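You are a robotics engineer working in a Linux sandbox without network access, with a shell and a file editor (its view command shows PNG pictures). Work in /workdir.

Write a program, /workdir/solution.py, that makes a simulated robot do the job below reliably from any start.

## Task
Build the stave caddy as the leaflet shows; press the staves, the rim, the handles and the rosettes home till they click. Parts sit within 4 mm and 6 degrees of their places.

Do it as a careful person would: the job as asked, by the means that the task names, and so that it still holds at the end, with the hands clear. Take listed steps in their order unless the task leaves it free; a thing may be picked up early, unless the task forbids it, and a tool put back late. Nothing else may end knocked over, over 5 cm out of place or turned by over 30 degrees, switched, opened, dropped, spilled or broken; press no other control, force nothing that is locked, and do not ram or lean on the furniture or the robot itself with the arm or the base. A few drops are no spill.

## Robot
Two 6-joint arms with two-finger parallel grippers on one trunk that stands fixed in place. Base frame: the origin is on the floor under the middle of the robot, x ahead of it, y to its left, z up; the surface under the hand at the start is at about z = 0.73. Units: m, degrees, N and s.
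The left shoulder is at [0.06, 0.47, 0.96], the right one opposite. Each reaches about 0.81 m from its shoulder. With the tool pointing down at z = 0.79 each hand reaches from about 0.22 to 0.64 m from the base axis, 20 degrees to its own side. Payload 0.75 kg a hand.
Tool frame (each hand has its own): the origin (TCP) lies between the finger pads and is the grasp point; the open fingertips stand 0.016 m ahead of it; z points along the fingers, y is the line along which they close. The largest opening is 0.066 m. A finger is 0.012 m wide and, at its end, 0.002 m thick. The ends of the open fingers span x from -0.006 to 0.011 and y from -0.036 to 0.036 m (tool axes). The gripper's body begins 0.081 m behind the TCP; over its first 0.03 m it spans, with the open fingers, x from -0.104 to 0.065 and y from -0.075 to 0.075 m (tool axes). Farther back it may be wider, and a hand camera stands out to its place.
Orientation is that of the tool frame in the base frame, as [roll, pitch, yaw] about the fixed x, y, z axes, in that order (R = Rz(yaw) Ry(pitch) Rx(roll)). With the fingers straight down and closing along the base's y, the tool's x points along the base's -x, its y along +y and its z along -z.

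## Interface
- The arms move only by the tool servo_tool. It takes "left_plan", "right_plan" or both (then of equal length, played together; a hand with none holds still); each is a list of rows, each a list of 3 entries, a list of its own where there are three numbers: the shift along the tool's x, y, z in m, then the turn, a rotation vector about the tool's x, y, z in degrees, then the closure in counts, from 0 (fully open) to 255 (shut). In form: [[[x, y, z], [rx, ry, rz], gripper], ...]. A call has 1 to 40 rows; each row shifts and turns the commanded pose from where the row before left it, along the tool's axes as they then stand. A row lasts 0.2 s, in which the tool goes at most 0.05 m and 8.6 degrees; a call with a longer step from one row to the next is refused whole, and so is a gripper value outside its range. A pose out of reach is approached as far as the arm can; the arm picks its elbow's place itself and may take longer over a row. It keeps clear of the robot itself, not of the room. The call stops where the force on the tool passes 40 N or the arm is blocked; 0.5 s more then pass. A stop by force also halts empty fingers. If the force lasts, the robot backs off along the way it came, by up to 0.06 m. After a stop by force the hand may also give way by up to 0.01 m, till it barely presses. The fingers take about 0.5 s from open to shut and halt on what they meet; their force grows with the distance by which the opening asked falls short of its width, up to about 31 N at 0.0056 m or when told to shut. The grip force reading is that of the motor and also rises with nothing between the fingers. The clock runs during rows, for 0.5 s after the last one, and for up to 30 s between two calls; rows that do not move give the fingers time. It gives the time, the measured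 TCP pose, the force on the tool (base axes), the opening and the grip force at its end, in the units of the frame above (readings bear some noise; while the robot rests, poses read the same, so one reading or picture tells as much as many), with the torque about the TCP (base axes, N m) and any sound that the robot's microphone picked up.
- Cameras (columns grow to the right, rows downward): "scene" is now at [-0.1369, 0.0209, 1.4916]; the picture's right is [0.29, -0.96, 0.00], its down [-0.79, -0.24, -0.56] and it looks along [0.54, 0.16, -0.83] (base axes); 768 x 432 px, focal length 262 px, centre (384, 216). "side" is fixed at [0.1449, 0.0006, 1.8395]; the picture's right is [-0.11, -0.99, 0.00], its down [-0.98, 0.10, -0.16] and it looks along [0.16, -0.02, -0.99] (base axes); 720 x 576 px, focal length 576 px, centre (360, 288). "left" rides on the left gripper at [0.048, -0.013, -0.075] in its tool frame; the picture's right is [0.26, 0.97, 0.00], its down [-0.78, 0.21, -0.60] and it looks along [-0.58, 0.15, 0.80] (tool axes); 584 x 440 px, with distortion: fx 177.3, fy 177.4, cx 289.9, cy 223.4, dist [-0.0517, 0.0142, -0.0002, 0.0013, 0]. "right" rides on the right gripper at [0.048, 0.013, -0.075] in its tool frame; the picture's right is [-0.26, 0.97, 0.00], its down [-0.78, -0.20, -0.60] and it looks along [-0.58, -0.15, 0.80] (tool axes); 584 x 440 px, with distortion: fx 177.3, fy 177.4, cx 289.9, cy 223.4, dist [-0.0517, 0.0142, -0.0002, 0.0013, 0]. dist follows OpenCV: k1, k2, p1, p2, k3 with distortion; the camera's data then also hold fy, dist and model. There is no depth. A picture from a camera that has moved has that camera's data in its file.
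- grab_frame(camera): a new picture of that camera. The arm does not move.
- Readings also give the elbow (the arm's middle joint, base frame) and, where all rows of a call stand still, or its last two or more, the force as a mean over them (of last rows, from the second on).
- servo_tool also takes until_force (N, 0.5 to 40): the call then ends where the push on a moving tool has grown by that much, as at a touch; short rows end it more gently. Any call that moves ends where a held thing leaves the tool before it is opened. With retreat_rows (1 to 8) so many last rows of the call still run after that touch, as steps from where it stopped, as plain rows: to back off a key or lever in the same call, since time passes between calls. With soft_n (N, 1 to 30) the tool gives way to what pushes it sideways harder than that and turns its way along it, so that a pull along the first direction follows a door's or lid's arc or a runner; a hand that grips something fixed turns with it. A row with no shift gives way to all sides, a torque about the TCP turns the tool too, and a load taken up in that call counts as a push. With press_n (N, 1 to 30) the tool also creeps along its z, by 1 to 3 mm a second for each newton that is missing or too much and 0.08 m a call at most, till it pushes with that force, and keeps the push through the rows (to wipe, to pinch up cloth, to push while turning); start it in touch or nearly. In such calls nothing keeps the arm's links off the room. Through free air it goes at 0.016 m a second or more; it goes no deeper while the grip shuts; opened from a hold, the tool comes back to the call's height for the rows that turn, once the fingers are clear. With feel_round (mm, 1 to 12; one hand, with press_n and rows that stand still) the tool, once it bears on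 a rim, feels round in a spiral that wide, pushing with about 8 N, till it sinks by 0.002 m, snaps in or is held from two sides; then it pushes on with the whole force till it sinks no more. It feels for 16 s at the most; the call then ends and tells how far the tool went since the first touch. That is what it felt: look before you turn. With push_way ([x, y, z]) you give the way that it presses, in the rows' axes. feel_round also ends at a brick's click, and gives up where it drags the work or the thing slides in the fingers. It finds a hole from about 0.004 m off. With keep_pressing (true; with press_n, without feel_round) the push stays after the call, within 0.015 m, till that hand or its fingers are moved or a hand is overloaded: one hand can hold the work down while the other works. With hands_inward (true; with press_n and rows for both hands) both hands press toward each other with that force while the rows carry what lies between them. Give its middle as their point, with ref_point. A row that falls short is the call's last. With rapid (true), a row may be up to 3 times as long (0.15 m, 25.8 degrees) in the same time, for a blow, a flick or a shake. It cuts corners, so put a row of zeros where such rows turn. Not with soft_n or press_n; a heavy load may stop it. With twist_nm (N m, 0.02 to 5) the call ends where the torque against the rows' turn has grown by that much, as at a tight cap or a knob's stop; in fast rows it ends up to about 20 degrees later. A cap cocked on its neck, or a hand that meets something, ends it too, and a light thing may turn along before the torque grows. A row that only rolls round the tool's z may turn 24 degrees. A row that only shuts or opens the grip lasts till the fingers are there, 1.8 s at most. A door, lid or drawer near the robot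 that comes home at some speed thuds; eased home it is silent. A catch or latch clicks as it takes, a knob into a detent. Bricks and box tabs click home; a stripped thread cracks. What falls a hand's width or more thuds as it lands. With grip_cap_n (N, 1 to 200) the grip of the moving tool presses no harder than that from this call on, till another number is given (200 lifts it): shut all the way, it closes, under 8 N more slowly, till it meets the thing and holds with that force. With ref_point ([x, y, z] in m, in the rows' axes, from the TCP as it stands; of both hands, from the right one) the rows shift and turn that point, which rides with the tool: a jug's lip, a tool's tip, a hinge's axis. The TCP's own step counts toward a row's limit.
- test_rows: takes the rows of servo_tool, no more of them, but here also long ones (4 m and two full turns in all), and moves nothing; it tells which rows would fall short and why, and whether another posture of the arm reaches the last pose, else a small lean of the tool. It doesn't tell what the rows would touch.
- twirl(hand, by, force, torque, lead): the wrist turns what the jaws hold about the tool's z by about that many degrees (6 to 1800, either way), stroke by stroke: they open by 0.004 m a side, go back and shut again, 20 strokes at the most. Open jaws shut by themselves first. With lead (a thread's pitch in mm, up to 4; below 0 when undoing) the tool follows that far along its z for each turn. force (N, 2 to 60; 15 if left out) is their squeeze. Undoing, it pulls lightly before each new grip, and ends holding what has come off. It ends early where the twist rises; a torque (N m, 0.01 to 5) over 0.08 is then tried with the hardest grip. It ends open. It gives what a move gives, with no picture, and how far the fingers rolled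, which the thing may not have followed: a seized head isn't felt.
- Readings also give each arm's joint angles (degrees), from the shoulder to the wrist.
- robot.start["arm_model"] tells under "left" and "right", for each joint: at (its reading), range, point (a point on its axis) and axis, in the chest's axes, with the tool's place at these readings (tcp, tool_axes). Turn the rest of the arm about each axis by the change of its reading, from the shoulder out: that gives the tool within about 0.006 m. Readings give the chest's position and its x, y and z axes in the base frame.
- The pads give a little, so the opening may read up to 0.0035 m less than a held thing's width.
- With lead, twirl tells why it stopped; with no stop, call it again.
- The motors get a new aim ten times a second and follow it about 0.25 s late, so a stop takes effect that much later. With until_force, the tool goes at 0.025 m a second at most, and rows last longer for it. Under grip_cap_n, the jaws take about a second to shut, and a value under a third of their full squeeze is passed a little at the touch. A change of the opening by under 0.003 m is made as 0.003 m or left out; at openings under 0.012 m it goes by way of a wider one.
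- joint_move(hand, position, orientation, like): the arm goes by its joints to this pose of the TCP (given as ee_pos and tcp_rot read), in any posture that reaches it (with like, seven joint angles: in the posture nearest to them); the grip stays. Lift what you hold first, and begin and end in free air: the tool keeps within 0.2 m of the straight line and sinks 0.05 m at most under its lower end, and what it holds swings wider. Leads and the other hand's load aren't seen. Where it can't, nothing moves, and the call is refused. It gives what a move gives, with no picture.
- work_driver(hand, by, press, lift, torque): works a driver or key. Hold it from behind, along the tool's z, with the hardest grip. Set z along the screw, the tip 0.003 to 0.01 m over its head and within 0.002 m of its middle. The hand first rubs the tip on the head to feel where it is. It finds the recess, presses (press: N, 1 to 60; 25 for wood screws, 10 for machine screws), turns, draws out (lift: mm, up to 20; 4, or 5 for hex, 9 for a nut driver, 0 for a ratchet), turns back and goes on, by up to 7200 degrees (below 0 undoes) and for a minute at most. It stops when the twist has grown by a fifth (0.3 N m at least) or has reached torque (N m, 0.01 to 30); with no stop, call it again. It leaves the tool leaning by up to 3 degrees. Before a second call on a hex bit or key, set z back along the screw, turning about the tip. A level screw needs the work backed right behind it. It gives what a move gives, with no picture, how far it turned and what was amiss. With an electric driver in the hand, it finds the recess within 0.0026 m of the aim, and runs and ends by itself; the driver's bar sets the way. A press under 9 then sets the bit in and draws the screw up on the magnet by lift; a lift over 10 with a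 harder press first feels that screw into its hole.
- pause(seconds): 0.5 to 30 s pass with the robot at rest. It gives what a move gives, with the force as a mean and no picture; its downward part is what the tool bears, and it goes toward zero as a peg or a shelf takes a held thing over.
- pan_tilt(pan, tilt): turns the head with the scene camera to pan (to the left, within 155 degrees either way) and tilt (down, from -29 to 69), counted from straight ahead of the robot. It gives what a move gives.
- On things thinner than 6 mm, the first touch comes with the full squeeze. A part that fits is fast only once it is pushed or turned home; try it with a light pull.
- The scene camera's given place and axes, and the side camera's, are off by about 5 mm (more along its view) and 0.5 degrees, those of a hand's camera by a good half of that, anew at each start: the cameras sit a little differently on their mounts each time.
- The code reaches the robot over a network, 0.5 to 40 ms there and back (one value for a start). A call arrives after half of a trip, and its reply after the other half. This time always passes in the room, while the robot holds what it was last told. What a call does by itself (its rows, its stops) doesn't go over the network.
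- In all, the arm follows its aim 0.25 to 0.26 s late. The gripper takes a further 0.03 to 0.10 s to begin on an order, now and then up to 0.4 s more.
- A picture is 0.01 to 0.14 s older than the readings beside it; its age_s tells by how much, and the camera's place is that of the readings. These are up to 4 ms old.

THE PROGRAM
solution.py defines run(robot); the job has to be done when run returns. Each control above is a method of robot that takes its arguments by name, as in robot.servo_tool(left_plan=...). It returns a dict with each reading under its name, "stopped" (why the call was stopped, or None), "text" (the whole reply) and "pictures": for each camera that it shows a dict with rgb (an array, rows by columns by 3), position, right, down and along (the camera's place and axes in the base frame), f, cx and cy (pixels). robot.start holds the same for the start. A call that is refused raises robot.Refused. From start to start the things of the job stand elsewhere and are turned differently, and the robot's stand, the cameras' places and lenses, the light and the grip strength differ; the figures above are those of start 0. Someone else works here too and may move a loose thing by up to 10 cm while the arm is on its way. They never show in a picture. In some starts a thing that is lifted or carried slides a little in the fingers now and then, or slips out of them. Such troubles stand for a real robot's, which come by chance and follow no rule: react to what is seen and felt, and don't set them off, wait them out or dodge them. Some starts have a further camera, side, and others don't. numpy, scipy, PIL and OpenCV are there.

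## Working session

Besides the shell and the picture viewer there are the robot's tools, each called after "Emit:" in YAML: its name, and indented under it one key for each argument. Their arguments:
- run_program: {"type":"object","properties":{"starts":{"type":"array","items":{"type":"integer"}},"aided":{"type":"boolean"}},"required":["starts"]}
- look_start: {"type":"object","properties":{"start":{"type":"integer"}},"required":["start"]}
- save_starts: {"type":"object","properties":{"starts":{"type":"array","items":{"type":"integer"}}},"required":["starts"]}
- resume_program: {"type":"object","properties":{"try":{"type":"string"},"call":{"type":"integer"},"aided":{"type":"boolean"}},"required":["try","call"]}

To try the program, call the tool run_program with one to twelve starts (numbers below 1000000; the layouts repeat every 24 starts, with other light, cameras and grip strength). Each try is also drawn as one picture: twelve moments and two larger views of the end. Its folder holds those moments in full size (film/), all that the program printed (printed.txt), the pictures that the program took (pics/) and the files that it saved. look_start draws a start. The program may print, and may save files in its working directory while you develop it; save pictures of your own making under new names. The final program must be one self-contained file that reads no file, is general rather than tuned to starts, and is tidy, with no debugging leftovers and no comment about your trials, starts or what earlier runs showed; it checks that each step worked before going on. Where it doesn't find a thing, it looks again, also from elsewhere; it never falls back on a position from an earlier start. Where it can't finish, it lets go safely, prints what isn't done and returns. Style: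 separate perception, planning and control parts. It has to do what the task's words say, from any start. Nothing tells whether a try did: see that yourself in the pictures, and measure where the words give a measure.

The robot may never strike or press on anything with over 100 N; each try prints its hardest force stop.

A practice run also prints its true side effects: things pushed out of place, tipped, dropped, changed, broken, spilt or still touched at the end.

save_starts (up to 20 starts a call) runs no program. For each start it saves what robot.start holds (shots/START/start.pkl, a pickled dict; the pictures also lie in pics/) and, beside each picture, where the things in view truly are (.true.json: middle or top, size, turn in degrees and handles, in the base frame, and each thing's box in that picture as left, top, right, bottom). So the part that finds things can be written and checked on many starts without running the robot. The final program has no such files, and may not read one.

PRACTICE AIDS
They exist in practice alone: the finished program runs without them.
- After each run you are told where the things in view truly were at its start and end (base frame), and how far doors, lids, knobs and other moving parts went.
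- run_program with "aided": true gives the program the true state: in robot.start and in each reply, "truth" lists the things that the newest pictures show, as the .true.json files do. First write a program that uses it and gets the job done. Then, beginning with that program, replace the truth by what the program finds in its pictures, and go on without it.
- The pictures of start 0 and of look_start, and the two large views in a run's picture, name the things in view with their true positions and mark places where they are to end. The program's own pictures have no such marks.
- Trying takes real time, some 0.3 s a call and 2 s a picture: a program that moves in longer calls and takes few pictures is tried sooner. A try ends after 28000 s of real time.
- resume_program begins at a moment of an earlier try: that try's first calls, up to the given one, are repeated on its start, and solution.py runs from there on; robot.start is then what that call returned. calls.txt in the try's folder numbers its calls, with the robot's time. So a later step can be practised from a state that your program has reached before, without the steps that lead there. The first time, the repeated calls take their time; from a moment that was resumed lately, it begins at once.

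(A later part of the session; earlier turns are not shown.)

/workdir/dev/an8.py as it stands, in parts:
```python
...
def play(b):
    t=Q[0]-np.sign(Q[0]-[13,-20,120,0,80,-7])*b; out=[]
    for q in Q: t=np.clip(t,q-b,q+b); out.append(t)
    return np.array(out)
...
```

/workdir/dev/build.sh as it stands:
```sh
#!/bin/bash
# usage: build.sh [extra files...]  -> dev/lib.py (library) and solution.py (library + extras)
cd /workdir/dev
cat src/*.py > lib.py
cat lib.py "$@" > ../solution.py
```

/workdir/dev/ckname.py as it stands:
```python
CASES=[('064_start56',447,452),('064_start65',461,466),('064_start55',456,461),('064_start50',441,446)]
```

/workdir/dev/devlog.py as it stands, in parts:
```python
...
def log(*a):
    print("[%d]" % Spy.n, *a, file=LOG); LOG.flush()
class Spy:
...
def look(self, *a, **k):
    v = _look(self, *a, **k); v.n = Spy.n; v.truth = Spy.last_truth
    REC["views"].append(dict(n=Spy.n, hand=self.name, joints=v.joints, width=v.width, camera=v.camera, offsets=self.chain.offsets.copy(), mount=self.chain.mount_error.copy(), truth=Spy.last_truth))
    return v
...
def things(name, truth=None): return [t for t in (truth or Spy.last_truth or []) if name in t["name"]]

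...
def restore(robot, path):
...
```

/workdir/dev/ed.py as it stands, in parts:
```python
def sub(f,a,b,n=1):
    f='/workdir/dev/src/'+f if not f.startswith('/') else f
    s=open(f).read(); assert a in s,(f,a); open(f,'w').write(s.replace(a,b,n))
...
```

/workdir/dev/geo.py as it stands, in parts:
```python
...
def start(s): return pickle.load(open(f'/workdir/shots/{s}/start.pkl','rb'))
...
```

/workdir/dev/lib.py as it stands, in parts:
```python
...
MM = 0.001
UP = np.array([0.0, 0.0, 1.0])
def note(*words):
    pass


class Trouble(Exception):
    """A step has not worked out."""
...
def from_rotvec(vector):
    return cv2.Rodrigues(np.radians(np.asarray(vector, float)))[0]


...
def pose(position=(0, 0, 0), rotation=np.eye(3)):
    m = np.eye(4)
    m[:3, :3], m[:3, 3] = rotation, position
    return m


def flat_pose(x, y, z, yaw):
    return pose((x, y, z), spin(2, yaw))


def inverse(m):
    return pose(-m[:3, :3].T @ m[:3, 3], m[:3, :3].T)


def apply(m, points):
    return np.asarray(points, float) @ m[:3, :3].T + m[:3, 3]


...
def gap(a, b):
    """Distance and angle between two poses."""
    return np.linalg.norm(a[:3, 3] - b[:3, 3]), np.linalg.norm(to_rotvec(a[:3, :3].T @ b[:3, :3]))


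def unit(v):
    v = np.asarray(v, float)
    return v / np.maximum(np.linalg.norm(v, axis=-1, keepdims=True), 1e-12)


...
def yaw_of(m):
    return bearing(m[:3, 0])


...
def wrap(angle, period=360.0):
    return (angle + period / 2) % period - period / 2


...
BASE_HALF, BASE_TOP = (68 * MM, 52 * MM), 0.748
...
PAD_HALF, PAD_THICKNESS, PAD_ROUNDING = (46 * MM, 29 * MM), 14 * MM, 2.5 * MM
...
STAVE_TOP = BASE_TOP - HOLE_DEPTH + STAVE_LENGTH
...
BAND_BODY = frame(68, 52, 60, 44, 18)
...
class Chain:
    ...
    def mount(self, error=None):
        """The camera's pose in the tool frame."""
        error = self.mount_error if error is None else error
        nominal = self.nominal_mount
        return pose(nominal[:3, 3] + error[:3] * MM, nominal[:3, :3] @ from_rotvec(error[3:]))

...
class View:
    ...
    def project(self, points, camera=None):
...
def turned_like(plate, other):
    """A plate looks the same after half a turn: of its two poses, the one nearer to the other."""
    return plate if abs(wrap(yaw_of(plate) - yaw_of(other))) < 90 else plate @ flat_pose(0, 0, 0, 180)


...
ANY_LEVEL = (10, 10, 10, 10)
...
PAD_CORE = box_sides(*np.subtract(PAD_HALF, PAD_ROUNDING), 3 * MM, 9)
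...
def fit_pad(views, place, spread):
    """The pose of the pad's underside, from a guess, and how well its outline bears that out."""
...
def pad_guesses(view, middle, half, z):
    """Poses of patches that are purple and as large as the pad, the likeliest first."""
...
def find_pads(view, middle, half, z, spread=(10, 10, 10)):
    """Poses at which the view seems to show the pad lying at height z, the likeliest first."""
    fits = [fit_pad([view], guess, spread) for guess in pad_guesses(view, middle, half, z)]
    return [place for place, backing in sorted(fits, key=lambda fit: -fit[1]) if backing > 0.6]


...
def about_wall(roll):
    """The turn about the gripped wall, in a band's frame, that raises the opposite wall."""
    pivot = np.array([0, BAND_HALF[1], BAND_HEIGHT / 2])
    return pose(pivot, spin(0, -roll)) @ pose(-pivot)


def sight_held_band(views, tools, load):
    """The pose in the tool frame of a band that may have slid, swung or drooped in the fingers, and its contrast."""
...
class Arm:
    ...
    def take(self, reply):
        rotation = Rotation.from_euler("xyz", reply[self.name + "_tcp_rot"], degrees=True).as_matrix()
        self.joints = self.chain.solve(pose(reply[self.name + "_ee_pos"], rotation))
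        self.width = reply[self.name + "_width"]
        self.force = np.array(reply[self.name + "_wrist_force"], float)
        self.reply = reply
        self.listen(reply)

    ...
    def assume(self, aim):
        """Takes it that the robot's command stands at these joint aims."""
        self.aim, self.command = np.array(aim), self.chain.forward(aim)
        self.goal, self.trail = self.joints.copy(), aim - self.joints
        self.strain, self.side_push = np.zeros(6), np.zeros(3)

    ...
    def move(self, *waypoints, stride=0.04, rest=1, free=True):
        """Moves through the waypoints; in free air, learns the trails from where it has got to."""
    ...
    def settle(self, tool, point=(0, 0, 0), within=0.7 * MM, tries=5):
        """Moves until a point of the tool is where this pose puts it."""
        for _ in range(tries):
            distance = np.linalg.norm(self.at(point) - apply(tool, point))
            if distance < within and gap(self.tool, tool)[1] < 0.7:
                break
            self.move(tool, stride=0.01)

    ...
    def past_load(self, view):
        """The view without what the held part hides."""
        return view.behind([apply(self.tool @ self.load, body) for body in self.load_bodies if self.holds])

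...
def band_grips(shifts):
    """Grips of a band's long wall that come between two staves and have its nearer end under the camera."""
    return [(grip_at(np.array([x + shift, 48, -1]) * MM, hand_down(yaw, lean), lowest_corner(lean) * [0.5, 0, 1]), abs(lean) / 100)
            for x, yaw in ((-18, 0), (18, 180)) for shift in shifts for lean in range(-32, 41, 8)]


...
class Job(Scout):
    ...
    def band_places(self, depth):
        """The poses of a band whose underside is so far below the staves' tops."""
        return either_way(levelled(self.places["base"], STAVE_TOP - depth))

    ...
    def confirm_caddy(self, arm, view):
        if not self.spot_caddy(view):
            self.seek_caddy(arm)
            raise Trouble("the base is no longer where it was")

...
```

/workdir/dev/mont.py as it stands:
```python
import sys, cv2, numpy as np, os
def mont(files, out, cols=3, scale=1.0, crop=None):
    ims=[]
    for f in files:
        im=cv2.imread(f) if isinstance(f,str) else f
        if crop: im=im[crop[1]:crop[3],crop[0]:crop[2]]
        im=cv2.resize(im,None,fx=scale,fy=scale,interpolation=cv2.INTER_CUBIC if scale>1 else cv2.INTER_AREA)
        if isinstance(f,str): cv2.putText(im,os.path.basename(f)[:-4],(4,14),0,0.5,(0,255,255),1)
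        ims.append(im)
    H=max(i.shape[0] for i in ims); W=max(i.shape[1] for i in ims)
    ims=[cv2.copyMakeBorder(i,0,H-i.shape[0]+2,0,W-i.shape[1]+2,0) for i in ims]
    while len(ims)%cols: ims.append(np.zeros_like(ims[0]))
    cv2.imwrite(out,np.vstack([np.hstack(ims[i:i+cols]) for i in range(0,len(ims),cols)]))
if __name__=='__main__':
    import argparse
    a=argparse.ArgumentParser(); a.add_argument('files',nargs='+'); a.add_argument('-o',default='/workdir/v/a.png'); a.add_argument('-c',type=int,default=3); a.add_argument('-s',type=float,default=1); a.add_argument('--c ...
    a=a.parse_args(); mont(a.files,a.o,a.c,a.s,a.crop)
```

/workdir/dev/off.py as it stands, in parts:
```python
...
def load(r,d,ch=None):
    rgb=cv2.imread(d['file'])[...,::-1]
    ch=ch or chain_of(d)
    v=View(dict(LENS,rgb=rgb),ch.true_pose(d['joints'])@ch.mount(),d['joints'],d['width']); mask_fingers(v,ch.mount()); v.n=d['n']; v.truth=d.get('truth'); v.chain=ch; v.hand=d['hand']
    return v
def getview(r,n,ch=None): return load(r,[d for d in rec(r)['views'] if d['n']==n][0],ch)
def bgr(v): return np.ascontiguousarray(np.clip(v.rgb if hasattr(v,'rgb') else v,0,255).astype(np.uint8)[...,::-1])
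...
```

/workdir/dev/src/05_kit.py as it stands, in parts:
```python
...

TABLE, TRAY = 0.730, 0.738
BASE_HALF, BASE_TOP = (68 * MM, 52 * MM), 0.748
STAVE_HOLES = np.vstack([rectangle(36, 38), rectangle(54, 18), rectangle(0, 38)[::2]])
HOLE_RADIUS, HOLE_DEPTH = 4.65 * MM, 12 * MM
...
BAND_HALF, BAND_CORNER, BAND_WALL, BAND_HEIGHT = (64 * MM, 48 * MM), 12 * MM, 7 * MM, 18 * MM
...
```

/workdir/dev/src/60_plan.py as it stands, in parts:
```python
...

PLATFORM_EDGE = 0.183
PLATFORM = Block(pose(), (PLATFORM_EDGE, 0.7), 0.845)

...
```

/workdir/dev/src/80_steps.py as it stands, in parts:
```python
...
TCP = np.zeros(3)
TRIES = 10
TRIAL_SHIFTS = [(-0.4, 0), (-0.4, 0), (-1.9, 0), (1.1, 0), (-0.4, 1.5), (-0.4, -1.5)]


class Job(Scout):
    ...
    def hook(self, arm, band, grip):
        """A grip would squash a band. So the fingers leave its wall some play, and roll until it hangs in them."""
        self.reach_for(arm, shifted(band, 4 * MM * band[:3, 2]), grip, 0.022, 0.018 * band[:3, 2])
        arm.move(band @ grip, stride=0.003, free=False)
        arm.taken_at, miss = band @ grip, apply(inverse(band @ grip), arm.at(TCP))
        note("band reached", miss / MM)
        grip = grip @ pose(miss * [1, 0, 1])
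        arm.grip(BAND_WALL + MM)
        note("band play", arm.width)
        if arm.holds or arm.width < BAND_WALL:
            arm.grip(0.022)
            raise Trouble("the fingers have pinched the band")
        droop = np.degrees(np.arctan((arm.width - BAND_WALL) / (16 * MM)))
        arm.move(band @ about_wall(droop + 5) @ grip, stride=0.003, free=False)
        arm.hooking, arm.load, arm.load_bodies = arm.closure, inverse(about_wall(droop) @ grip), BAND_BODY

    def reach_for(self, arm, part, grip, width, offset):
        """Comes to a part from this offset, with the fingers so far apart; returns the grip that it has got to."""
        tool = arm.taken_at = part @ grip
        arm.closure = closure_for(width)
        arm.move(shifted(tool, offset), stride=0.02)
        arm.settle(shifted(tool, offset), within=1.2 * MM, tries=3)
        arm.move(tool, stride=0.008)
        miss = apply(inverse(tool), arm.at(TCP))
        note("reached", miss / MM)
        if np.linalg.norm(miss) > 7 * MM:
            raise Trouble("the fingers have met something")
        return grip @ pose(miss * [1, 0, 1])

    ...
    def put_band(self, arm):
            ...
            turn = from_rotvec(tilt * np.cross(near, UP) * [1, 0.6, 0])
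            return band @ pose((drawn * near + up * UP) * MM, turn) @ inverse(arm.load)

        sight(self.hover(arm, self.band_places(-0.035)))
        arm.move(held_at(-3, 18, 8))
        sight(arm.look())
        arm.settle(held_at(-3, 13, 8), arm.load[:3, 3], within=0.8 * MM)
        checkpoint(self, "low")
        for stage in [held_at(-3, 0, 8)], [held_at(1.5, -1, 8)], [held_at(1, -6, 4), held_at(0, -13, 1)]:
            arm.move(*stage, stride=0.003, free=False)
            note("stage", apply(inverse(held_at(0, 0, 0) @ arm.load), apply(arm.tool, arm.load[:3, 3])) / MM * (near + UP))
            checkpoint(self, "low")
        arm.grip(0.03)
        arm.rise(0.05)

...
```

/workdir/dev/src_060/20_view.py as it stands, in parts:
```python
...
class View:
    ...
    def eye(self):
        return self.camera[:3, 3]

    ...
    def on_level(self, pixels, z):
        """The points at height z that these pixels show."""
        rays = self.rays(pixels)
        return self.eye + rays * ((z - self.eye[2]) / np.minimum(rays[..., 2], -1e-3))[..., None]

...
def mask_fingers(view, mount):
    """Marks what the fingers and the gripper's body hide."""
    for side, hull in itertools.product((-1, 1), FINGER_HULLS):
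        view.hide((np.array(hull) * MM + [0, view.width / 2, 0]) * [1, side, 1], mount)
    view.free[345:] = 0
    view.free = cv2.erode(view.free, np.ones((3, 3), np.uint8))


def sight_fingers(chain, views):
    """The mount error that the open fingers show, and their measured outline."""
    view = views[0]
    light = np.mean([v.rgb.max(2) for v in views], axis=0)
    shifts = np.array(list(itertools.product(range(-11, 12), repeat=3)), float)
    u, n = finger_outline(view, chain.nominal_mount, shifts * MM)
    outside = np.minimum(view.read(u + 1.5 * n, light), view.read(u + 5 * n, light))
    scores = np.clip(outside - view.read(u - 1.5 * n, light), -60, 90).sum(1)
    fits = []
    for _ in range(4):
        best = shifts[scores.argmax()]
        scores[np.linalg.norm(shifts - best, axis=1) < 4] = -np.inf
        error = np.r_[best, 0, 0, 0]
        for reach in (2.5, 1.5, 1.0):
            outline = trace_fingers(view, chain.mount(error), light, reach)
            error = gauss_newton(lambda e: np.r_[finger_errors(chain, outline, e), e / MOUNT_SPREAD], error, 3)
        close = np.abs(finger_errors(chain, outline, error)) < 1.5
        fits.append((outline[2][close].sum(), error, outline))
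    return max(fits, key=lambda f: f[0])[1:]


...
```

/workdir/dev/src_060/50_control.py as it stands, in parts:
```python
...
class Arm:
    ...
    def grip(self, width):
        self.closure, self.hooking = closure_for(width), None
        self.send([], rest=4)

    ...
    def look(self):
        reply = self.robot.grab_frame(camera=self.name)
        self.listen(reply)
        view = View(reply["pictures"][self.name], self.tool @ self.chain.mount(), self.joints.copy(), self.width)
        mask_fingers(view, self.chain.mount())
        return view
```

View /workdir/v/a.png

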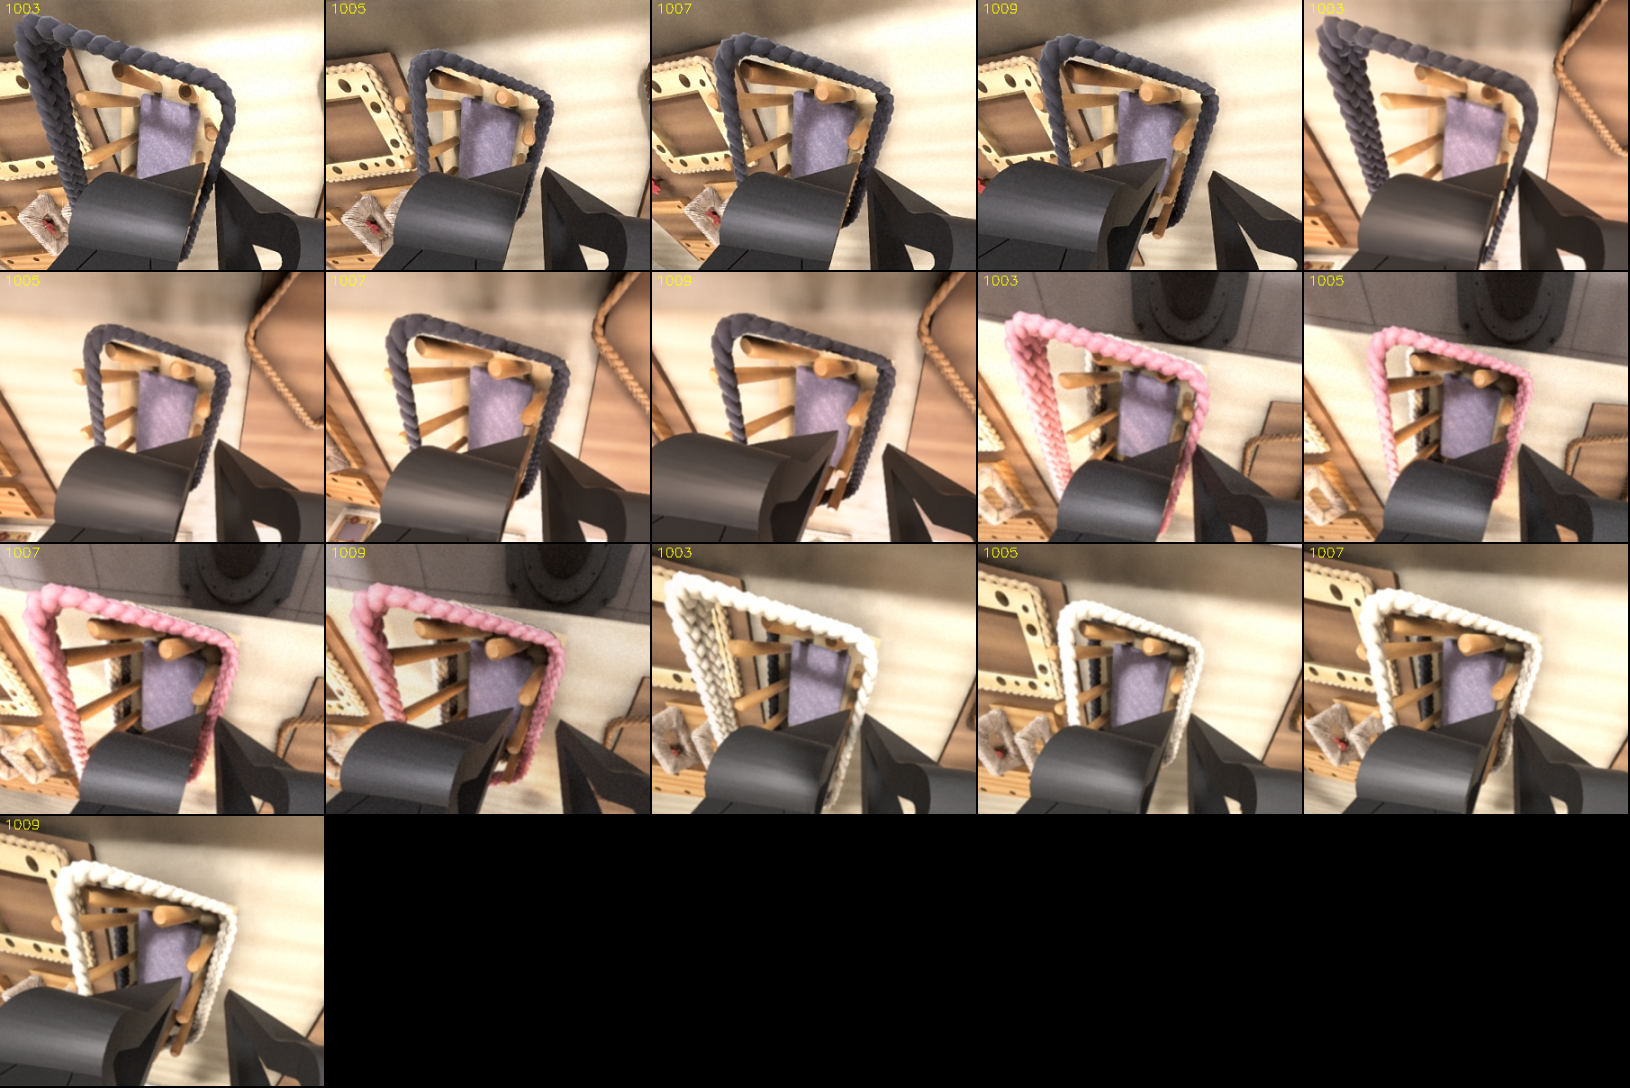

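```bash
cd /workdir/dev && cat > rp2.py <<'EOF'

def pick(robot):
    import glob
    best = None
    for run_, n0, n1 in CASES:
        R = pickle.load(open('/workdir/runs/%s/rec.pkl' % run_, 'rb'))
        r = [c for c in R['calls'] if c[0] == n0][0][3]
        d = np.linalg.norm(np.subtract(r['left_ee_pos'], robot.start['left_ee_pos'])) * 1000 + abs(r['time_s'] - robot.start['time_s'])
        if best is None or d < best[0]: best = (d, run_, n0, n1, R)
    d, run_, n0, n1, R = best
    n = max(k for k in (int(f.split('_')[-1][:-4]) for f in glob.glob('/workdir/runs/%s/ck_*.pkl' % run_)) if k <= n0)
    job = restore(robot, '/workdir/runs/%s/ck_%d.pkl' % (run_, n)); Spy.n = 1000
    arm = job.left; arm.take(robot.start); arm.closure = arm.hooking = 224
    last = [x for x in R['notes'] if x[0] == 'send' and x[1] <= n0][-1]
    arm.assume(last[4]); arm.trails = last[8]; arm.adrift = False
    return job, arm, n1
def show(arm, tag):
    arm.look(); b = things('base')
    B = flat_pose(*b[0]['centre'][:2], STAVE_TOP, b[0]['yaw'])
    if B[0, 0] < 0: B = B @ flat_pose(0, 0, 0, 180)
    t = max([x for x in things('band') if np.linalg.norm(x['centre'][:2] - B[:2, 3]) < 0.05], key=lambda x: x['centre'][2])
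    inhand = apply(inverse(arm.tool), t['centre']) / MM
    log("SHOW", tag, (apply(inverse(B), t['centre']) / MM).round(0), 'tilt', t['tilt'], 'yaw', wrap(t['yaw'] - b[0]['yaw'], 180), 'in hand', inhand.round(0), 'base', b[0]['centre'][:2], arm.width)
    return t['tilt'] < 20 and t['centre'][2] > 0.815
@guarded
def run(robot):
    self, arm, draws = pick(robot)
    arm.load_bodies = BAND_BODY
    grips = [inverse(about_wall(5) @ g) for g, _ in band_grips([0])]
    def off(load):
        band = arm.tool @ load; want = turned_like(self.band_places(-0.013)[0], band); d, a = gap(band, want); return d / MM + a / 2
    taken = arm.load = min(grips, key=off); log("off", off(taken))
    near = np.sign(inverse(taken)[:3, 3]) * [1, 1, 0]
    def held_at(drawn, up, tilt):
        band = turned_like(self.band_places(0)[0], arm.tool @ arm.load)
        turn = from_rotvec(tilt * np.cross(near, UP) * [1, 0.6, 0])
        return band @ pose((drawn * near + up * UP) * MM, turn) @ inverse(arm.load)
    def where(): return apply(inverse(held_at(0, 0, 0) @ arm.load), apply(arm.tool, arm.load[:3, 3])) / MM * (near + UP)
    for draw in draws:
        view = arm.look(); arm.load, contrast = sight_held_band([view], [arm.tool], taken); self.confirm_caddy(arm, arm.past_load(view))
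        arm.settle(held_at(-3, 13, 8), arm.load[:3, 3], within=0.8 * MM)
        for stage in [held_at(-3, 0, 8)], [held_at(draw, -1, 8)], [held_at(draw, -6, 4), held_at(draw / 2, -13, 1)]:
            arm.move(*stage, stride=0.003, free=False)
            if not show(arm, "%s %s" % (draw, where().round(1))): return
        arm.move(held_at(-0.5, -6, 4), held_at(-1, 0, 8), held_at(-3, 18, 8), stride=0.003, free=False)
        if not show(arm, "up"): return
EOF
echo "CASES=[('064_start56',447,(-0.5,-1.5,-2.5,-3.5,0.5)),('064_start65',461,(-1,-2,-3,-4,0,1)),('064_start55',456,(0,-1,-2,-3,-4)),('064_start50',441,(-1.5,-0.5,0.5,-2.5,-3.5))]" > ckname.py; ./build.sh devlog.py ckname.py rp2.py; python -c "import lib"
```

```text
(no output)
```

Emit:
resume_program:
  try: "064_start50"
  call: 441
  aided: true

```text
start 50: the program ran to its end; ended at 789 s after 24 calls; force stops 0; side effects: none; picture: runs/069_start50/film.png
truly, at the start (base frame, m): drilled caddy base middle [0.368, 0.042, 0.739], turned -63.0 degrees; lining pad middle [0.304, -0.406, 0.745], turned -87.0 degrees; plaited band middle [0.449, 0.23, 0.747], turned -91.0 degrees; plaited band middle [0.291, 0.391, 0.747], turned -91.0 degrees; plaited band middle [0.451, 0.39, 0.747], turned -91.0 degrees; plaited band middle [0.289, 0.232, 0.747], turned -91.0 degrees; wooden stave middle [0.469, -0.171, 0.786], turned -93.0 degrees; wooden stave middle [0.467, -0.221, 0.786], turned -93.0 degrees; wooden stave middle [0.464, -0.271, 0.786], turned -93.0 degrees; wooden stave middle [0.461, -0.32, 0.786], turned -93.0 degrees; wooden stave middle [0.458, -0.37, 0.786], turned -93.0 degrees; wooden stave middle [0.514, -0.173, 0.786], turned -93.0 degrees; wooden stave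 middle [0.511, -0.223, 0.786], turned -93.0 degrees; wooden stave middle [0.509, -0.273, 0.786], turned -93.0 degrees; wooden stave middle [0.506, -0.323, 0.786], turned -93.0 degrees; wooden stave middle [0.503, -0.373, 0.786], turned -93.0 degrees
truly, at the end (base frame, m): drilled caddy base middle [0.313, -0.028, 0.739], turned -10.0 degrees; lining pad middle [0.312, -0.029, 0.755], turned 170.0 degrees; plaited band middle [0.313, -0.029, 0.757], turned -9.0 degrees; plaited band middle [0.314, -0.029, 0.775], turned -10.0 degrees; plaited band middle [0.451, 0.39, 0.747], turned -91.0 degrees; plaited band middle [0.289, 0.231, 0.747], turned -91.0 degrees; wooden stave middle [0.355, 0.003, 0.784], turned -79.0 degrees; wooden stave middle [0.369, -0.019, 0.784], turned -44.0 degrees; wooden stave middle [0.319, 0.01, 0.784], turned -56.0 degrees; wooden stave middle [0.284, 0.016, 0.784], turned -42.0 degrees; wooden stave middle [0.363, -0.055, 0.784], turned -53.0 degrees; wooden stave middle [0.262, -0.001, 0.784], turned -63.0 degrees; wooden stave middle [0.342, -0.071, 0.784], turned -69.0 degrees; wooden stave middle [0.256, -0.036, 0.784], turned -38.0 degrees; wooden stave middle [0.306, -0.065, 0.784], turned -47.0 degrees; wooden stave middle [0.271, -0.059, 0.784], turned -38.0 degrees
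```

Emit:
resume_program:
  try: "064_start55"
  call: 456
  aided: true

```text
start 55: the program ran to its end; ended at 883 s after 64 calls; force stops 0; side effects: sb pink is still touched; picture: runs/070_start55/film.png
truly, at the start (base frame, m): drilled caddy base middle [0.408, -0.051, 0.739], turned 32.0 degrees; lining pad middle [0.335, -0.446, 0.745], turned -83.0 degrees; plaited band middle [0.509, 0.211, 0.747], turned -87.0 degrees; plaited band middle [0.367, 0.328, 0.747], turned -76.0 degrees; plaited band middle [0.533, 0.394, 0.747], turned -3.0 degrees; plaited band middle [0.364, 0.166, 0.747], turned -168.0 degrees; wooden stave middle [0.508, -0.24, 0.786], turned -83.0 degrees; wooden stave middle [0.513, -0.289, 0.786], turned -83.0 degrees; wooden stave middle [0.519, -0.339, 0.786], turned -83.0 degrees; wooden stave middle [0.525, -0.389, 0.786], turned -83.0 degrees; wooden stave middle [0.531, -0.438, 0.786], turned -83.0 degrees; wooden stave middle [0.552, -0.234, 0.786], turned -83.0 degrees; wooden stave middle [0.558, -0.284, 0.786], turned -83.0 degrees; wooden stave middle [0.564, -0.334, 0.786], turned -83.0 degrees; wooden stave middle [0.57, -0.383, 0.786], turned -83.0 degrees; wooden stave middle [0.575, -0.433, 0.786], turned -83.0 degrees
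truly, at the end (base frame, m): drilled caddy base middle [0.3, -0.018, 0.739], turned -9.0 degrees; lining pad middle [0.301, -0.018, 0.755], turned -9.0 degrees; plaited band middle [0.3, -0.018, 0.757], turned 171.0 degrees; plaited band middle [0.301, -0.018, 0.775], turned -9.0 degrees; plaited band middle [0.303, -0.024, 0.862], turned -8.0 degrees; plaited band middle [0.365, 0.167, 0.747], turned -168.0 degrees; wooden stave middle [0.342, 0.014, 0.784], turned -43.0 degrees; wooden stave middle [0.357, -0.008, 0.784], turned -29.0 degrees; wooden stave middle [0.306, 0.02, 0.784], turned -41.0 degrees; wooden stave middle [0.271, 0.025, 0.784], turned -38.0 degrees; wooden stave middle [0.351, -0.044, 0.784], turned -21.0 degrees; wooden stave middle [0.25, 0.008, 0.784], turned -33.0 degrees; wooden stave middle [0.33, -0.061, 0.784], turned -48.0 degrees; wooden stave middle [0.244, -0.027, 0.784], turned -33.0 degrees; wooden stave middle [0.295, -0.055, 0.784], turned -37.0 degrees; wooden stave middle [0.259, -0.05, 0.784], turned 0.0 degrees
```

```bash
cd /workdir/runs; for d in 069* 070*; do echo $d; grep -v "caddy" $d/log.txt | cut -c1-150 | head -40; done
```

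```text
069_start50
[1000] off 10.823037724558628
[1001] held band [0.15 0.79 0.81 5.65] 0.701
[1004] SHOW -1.5 [-3.1 -2.2 -0.7] [ 4. -3.  9.] tilt 8 yaw 1.0 in hand [-19. -52.  16.] base [0.313, -0.028] 0.0085
[1006] SHOW -1.5 [-1.7 -1.  -2.2] [ 2. -3.  8.] tilt 9 yaw 1.0 in hand [-19. -52.  15.] base [0.313, -0.028] 0.0085
[1008] SHOW -1.5 [ -1.9  -0.7 -11.5] [ 1. -1.  0.] tilt 5 yaw 0.0 in hand [-18. -52.  15.] base [0.313, -0.028] 0.0083
[1010] SHOW up [ 3. -5. 29.] tilt 11 yaw 0.0 in hand [-18. -52.  15.] base [0.313, -0.028] 0.0083
[1011] held band [-0.7  -0.1   4.88  3.27] 0.703
[1018] SHOW -0.5 [-1.9 -3.4 -1.1] [ 2. -5.  7.] tilt 11 yaw 0.0 in hand [-18. -52.  16.] base [0.313, -0.028] 0.0085
[1020] SHOW -0.5 [-0.6 -0.7  0.1] [ 0. -2.  8.] tilt 11 yaw 0.0 in hand [-18. -52.  16.] base [0.313, -0.028] 0.0085
[1022] SHOW -0.5 [  0.2  -0.4 -12.4] [-1. -1. -4.] tilt 2 yaw 0.0 in hand [-18. -52.  16.] base [0.313, -0.028] 0.0085
[1024] SHOW up [  1.  -1. -57.] tilt 0 yaw 0.0 in hand [-17. -49. 100.] base [0.313, -0.028] 0.0085
070_start55
[1000] off 8.989040416805414
[1001] held band [-1.09  0.77  1.29  5.92] 0.683
[1006] SHOW 0 [-3.9 -2.4 -1.5] [ 5. -3.  8.] tilt 8 yaw 0.0 in hand [-14. -48.  17.] base [0.3, -0.018] 0.0084
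[1008] SHOW 0 [-2.2 -0.6  0.1] [ 3. -2. 10.] tilt 8 yaw 0.0 in hand [-14. -48.  16.] base [0.3, -0.018] 0.0084
[1010] SHOW 0 [  1.   -0.8 -12.9] [ 0.  0. -2.] tilt 3 yaw -1.0 in hand [-15. -48.  15.] base [0.3, -0.018] 0.0084
[1012] SHOW up [ 3. -6. 31.] tilt 8 yaw 0.0 in hand [-14. -48.  16.] base [0.3, -0.018] 0.0084
[1013] held band [-1.21  0.63  2.23  4.  ] 0.736
[1020] SHOW -1 [-3.4 -3.1 -1. ] [ 5. -4.  7.] tilt 9 yaw 0.0 in hand [-14. -48.  17.] base [0.3, -0.018] 0.0084
[1022] SHOW -1 [-2.2 -1.1  0.2] [ 3. -2.  8.] tilt 9 yaw 0.0 in hand [-14. -48.  17.] base [0.3, -0.018] 0.0084
[1024] SHOW -1 [ -1.   -1.1 -11.7] [ 2. -2. -2.] tilt 1 yaw 0.0 in hand [-15. -49.  15.] base [0.3, -0.018] 0.0084
[1026] SHOW up [ 5. -5. 29.] tilt 8 yaw 0.0 in hand [-14. -49.  15.] base [0.3, -0.018] 0.0084
[1027] held band [-1.05  0.39  1.41  4.37] 0.725
[1030] SHOW -2 [-3.5 -2.2 -1.2] [ 5. -3.  7.] tilt 9 yaw 0.0 in hand [-14. -48.  16.] base [0.3, -0.018] 0.0084
[1032] SHOW -2 [-3.  -1.6 -0.4] [ 4. -2.  8.] tilt 9 yaw 0.0 in hand [-15. -48.  16.] base [0.3, -0.018] 0.0084
[1034] SHOW -2 [ -0.9  -1.1 -13. ] [ 1. -1. -4.] tilt 6 yaw 0.0 in hand [-14. -48.  15.] base [0.3, -0.018] 0.0084
[1036] SHOW up [ 4. -3. 27.] tilt 14 yaw 0.0 in hand [-14. -48.  16.] base [0.3, -0.018] 0.0084
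[1037] held band [-1.6   0.52  6.09  5.03] 0.659
[1044] SHOW -3 [-3.2 -3.  -1.1] [ 4. -4.  8.] tilt 12 yaw 0.0 in hand [-13. -48.  17.] base [0.3, -0.018] 0.0084
[1046] SHOW -3 [-3.2 -2.3 -2.5] [ 4. -3.  7.] tilt 12 yaw 0.0 in hand [-13. -48.  17.] base [0.3, -0.018] 0.0084
[1048] SHOW -3 [ -2.8  -0.8 -12.6] [ 2. -1. -2.] tilt 6 yaw -1.0 in hand [-12. -48.  15.] base [0.3, -0.018] 0.0084
[1050] SHOW up [ 4. -4. 29.] tilt 14 yaw 1.0 in hand [-13. -48.  17.] base [0.3, -0.018] 0.0084
[1051] held band [-1.39  0.77  6.21  4.  ] 0.64
[1058] SHOW -4 [-5.1 -1.7 -0.5] [ 6. -3.  8.] tilt 15 yaw 2.0 in hand [-12. -48.  17.] base [0.3, -0.018] 0.0084
[1060] SHOW -4 [-5.  -1.6 -1.9] [ 6. -3.  7.] tilt 15 yaw 1.0 in hand [-13. -48.  17.] base [0.3, -0.018] 0.0084
[1062] SHOW -4 [ -3.2  -1.8 -11.8] [ 3. -2.  0.] tilt 7 yaw 0.0 in hand [-13. -48.  14.] base [0.3, -0.018] 0.0081
[1064] SHOW up [ 4. -5. 30.] tilt 15 yaw 1.0 in hand [-13. -49.  14.] base [0.3, -0.018] 0.0081
```

```bash
cd /workdir/dev && cp -r src src_064 && cat > /tmp/e.py <<'EOF'
from ed import *
sub("80_steps.py", """        arm.grip(BAND_WALL + MM)
        note("band play", arm.width)
        if arm.holds or arm.width < BAND_WALL:
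            arm.grip(0.022)
            raise Trouble("the fingers have pinched the band")
        droop""", """        self.leave_play(arm)
        droop""")
sub("80_steps.py", """    def reach_for(self""", """    def leave_play(self, arm):
        \"\"\"Shuts the fingers on a band's wall, which they do only roughly, until they leave it the right play.\"\"\"
        width = BAND_WALL + BAND_PLAY
        for _ in range(8):
            arm.grip(width)
            note("band play", arm.width, width)
            excess = arm.width - BAND_WALL - BAND_PLAY
            if arm.holds:
                break
            if abs(excess) < 0.55 * MM:
                return
            width -= 0.3 * np.clip(excess, -MM, MM)
            arm.grip(0.014)
        arm.grip(0.022)
        raise Trouble("the fingers pinch the band")

    def reach_for(self""")
sub("80_steps.py", "TRIES = 10\n", "TRIES = 10\nBAND_PLAY = 0.7 * MM\n")
sub("80_steps.py", "[held_at(1.5, -1, 8)], [held_at(1, -6, 4), held_at(0, -13, 1)]", "[held_at(-1, -1, 8)], [held_at(-1, -6, 4), held_at(-0.5, -13, 1)]")
sub("20_view.py", """def sight_fingers(chain""", """def mask_platform(view):
    \"\"\"Marks what the robot's platform hides, which stands out over the table.\"\"\"
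    rows, columns = view.free.shape
    pixels = np.dstack(np.meshgrid(np.arange(1.5, columns, 4), np.arange(1.5, rows, 4)))
    clear = np.min([view.on_level(pixels, min(z, view.eye[2]))[..., 0] for z in PLATFORM_FACE], 0) > PLATFORM_EDGE + 0.011
    view.free *= cv2.resize(np.float32(clear), (columns, rows), interpolation=cv2.INTER_NEAREST)


def sight_fingers(chain""")
sub("05_kit.py", "TABLE, TRAY = 0.730, 0.738\n", "TABLE, TRAY = 0.730, 0.738\nPLATFORM_EDGE, PLATFORM_FACE = 0.183, (0.776, 0.83)\n")
sub("60_plan.py", "PLATFORM_EDGE = 0.183\n", "")
sub("50_control.py", """        mask_fingers(view, self.chain.mount())
""", """        mask_fingers(view, self.chain.mount())
        if not self.holds:
            mask_platform(view)
""")
EOF
./py /tmp/e.py && ./build.sh && sed -i 's/mask_fingers(v,ch.mount()); v.n/mask_fingers(v,ch.mount()); (d["width"]>0.06 and mask_platform(v)); v.n/' off.py && cat > q9.py <<'EOF'
from off import *
ims=[]
for n in (74,76,78,85,87,89):
    v=getview('064_start59',n)
    p=find_pads(v,(0.22,-0.4),0.08,TRAY); f=[fit_pad([v],g,(10,10,10)) for g in pad_guesses(v,(0.22,-0.4),0.08,TRAY)]
    print(n,[(x[:3,3]*1000,round(yaw_of(x),1),round(b,2)) for x,b in f], [fit_pad([v],g,ANY_LEVEL)[0][:3,3]*1000 for g in p])
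    im=bgr(v); im[v.free<0.5]//=2; im[v.free<0.5,2]+=60; ims.append(im[:345])
mont(ims,'/workdir/v/a.png',3,0.7)
t=time.time(); mask_platform(v); print(time.time()-t)
EOF
./py q9.py; grep -B8 -A6 "pad is not to be seen" ../runs/064_start53/log.txt | cut -c1-150; cat src/41_table.py
```

```text
74 [(array([ 222.98, -396.61,  738.  ]), np.float64(16.3), np.float64(1.0))] [array([ 222.87, -396.57,  738.8 ])]
76 [(array([ 227.42, -398.16,  738.  ]), np.float64(16.6), np.float64(0.22))] []
78 [(array([ 226.61, -397.76,  738.  ]), np.float64(14.7), np.float64(0.14)), (array([ 272.16, -384.1 ,  738.  ]), np.float64(12.1), np.float64(0.12))] []
85 [(array([ 221.71, -399.3 ,  738.  ]), np.float64(16.4), np.float64(0.99)), (array([ 277.67, -385.71,  738.  ]), np.float64(12.0), np.float64(0.19))] [array([ 222.35, -399.2 ,  736.18])]
87 [(array([ 226.68, -397.5 ,  738.  ]), np.float64(16.4), np.float64(0.28))] []
89 [(array([ 224.71, -397.13,  738.  ]), np.float64(13.5), np.float64(0.13)), (array([ 272.07, -386.85,  738.  ]), np.float64(10.2), np.float64(0.14))] []
0.006331443786621094
[89] checkpoint centred
[91] caddy [-0.44  1.03 -0.01] -0.42 [0.99] [0.95 1.   1.   0.95 1.   1.   1.   1.   0.95 1.  ]
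[95] pad grip [ 374.66 -379.58  737.98] 0.966 0.0 [ 0.   0.  19.6]
[105] pad width 0.057 [1.9  1.27 1.27]
[108] caddy [0.34 0.73 0.  ] 0.073 [0.09] [0.91 0.   0.   0.   0.   0.   0.   0.   0.   0.  ]
[110] caddy [ 0.12  0.27 -0.  ] -0.043 [1.] [1.   1.   1.   1.   1.   1.   0.91 1.   1.   1.  ]
[121] caddy [-0.19  0.28 -0.01] 0.138 [0.98] [0.91 1.   1.   0.86 1.   1.   1.   1.   1.   1.  ]
[121] pad on base [ 1.6  -0.63  0.  ] -0.952 [0.49]
[183] TROUBLE the pad is not to be seen
[186] checkpoint trouble
[188] caddy [-0.25 -0.29 -0.01] -0.072 [1.] [0.95 1.   1.   1.   1.   1.   1.   1.   1.   1.  ]
[188] pad on base [ 1.61 -0.72  0.  ] -0.669 [0.57 0.57]
[188] checkpoint pad
[188] stave 0 hole 2 1.0 15.0
[190] racked [0.02 0.2  0.47] 0.822 0.864


# ======================================================================================
# Perception: the table
# ======================================================================================

def mosaic(chart, views):
    """The middle colour of each cell of a chart over the views that show it; black if none does."""
    layers = np.array([np.where(view.shows(chart.points)[..., None], chart.of(view), np.nan) for view in views])
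    layers[0][np.isnan(layers).all(0)] = 0
    return np.nanmedian(layers, 0).astype(np.float32)


def sight_room(views, base):
    """Points of the table about the base, and how far each is from the nearest edge of anything else."""
    chart = Chart((0.42, base[1, 3]), 0.27, TABLE, 2 * MM)
    smooth = cv2.GaussianBlur(np.log(mosaic(chart, views) + 25), (0, 0), 1.0)
    slope = np.hypot(cv2.Sobel(smooth, cv2.CV_32F, 1, 0), cv2.Sobel(smooth, cv2.CV_32F, 0, 1)).max(2) / 8
    local = apply(inverse(base), chart.points)
    edges = (slope > 0.035) & (box_distance(local[..., 0], local[..., 1], *BASE_HALF) > 0.02)
    labels, _ = ndimage.label(edges, np.ones((3, 3)))
    edges &= np.bincount(labels.ravel())[labels] > 120
    return chart.points, ndimage.distance_transform_edt(~edges) * chart.cell
```

View /workdir/v/a.png

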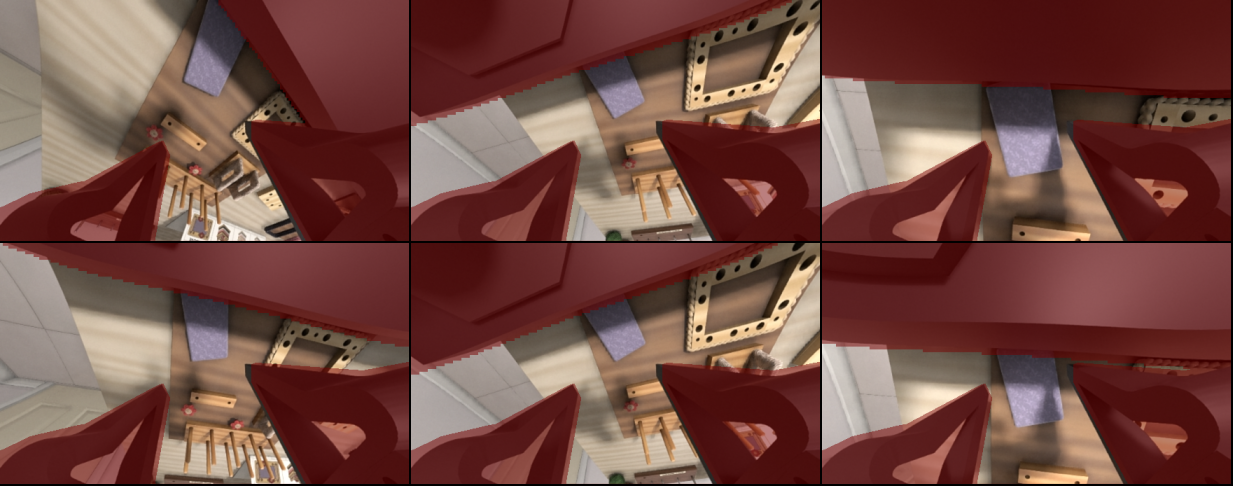

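```bash
cd /workdir/dev && cat > q9.py <<'EOF'
from off import *
ims=[]
def outl(pad,eye):
    points, normals = apply(pad, PAD_CORE[0]), PAD_CORE[1] @ pad[:3, :3].T
    far = ((eye - points) * normals).sum(1) < 0
    points[:, 2] += np.where(far, PAD_THICKNESS - PAD_ROUNDING, PAD_ROUNDING)
    return points + PAD_ROUNDING * unit(np.cross(np.cross(UP, normals), eye - points))
for r,n,c,z in [('064_start59',n,(0.22,-0.4),TRAY) for n in (76,78,89)]+[('064_start53',n,(0.355,-0.035),BASE_TOP) for n in (121,188)]:
    v=getview(r,n); g=pad_guesses(v,c,0.08,z)[0]
    a=fit_pad([v],g,(10,10,10)); b=fit_pad([v],g,ANY_LEVEL)
    print(n,g[:3,3]*1000,yaw_of(g),[(x[:3,3]*1000,round(yaw_of(x),1),round(k,2)) for x,k in (a,b)])
    im=draw(v,outl(g,v.eye),3,(0,0,255)); im=draw(v,outl(a[0],v.eye),3,(0,255,0),im,2)
    u=(v.project(a[0][:3,3])*3).astype(int); y0=max(u[1]-250,0); ims.append(im[y0:y0+520,u[0]-260:u[0]+260])
mont(ims,'/workdir/v/a.png',3,1)
EOF
./py q9.py
```

```text
76 [ 226. -398.  738.] 14.999999999999998 [(array([ 227.42, -398.16,  738.  ]), np.float64(16.6), np.float64(0.22)), (array([ 230.8 , -397.36,  736.26]), np.float64(16.8), np.float64(0.27))]
78 [ 222. -398.  738.] 14.999999999999998 [(array([ 226.61, -397.76,  738.  ]), np.float64(14.7), np.float64(0.14)), (array([ 236.92, -394.1 ,  732.28]), np.float64(16.7), np.float64(0.46))]
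89 [ 222. -398.  738.] 14.999999999999998 [(array([ 224.71, -397.13,  738.  ]), np.float64(13.5), np.float64(0.13)), (array([ 227.17, -396.67,  732.19]), np.float64(16.8), np.float64(0.6))]Traceback (most recent call last):
  File "/workdir/dev/q9.py", line 9, in <module>
    v=getview(r,n); g=pad_guesses(v,c,0.08,z)[0]
                      ~~~~~~~~~~~~~~~~~~~~~~~^^^
IndexError: list index out of range
```

View /workdir/v/a.png

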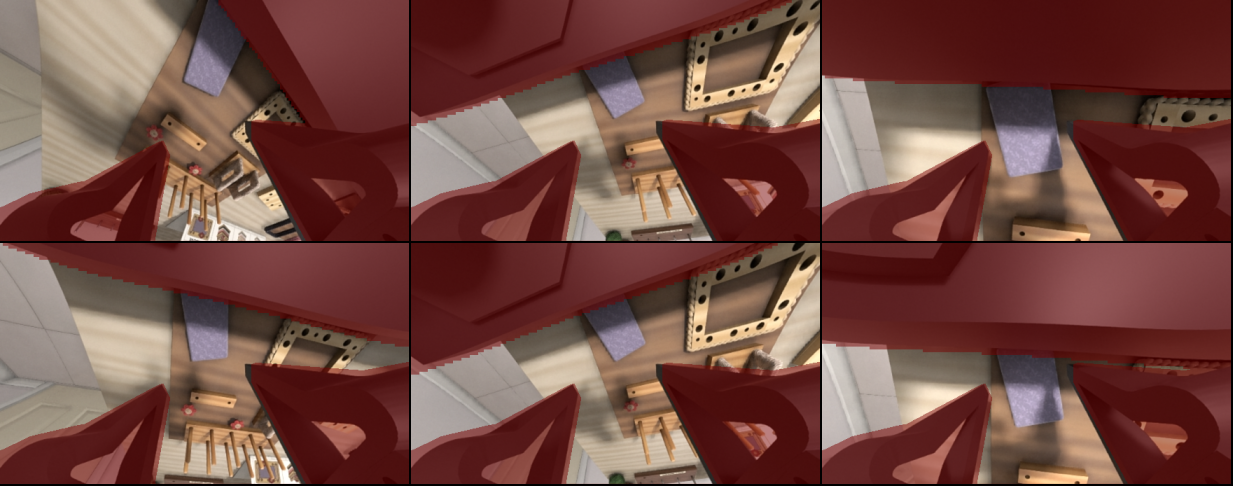

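```bash
cd /workdir/dev && sed -i 's/g=pad_guesses(v,c,0.08,z)\[0\]/g=(pad_guesses(v,c,0.08,z) or [ck(r,188).places["base"]])[0]/' q9.py && ./py q9.py | tail -2
```

```text
121 [358.19 -28.94 748.  ] 171.67474849038936 [(array([356.95, -27.8 , 748.  ]), np.float64(170.8), np.float64(0.48)), (array([358.08, -27.79, 753.84]), np.float64(170.7), np.float64(0.6))]
188 [357. -25. 748.] 0.0 [(array([356.76, -28.03, 748.  ]), np.float64(-9.0), np.float64(0.58)), (array([356.63, -28.04, 747.46]), np.float64(-9.0), np.float64(0.6))]
```

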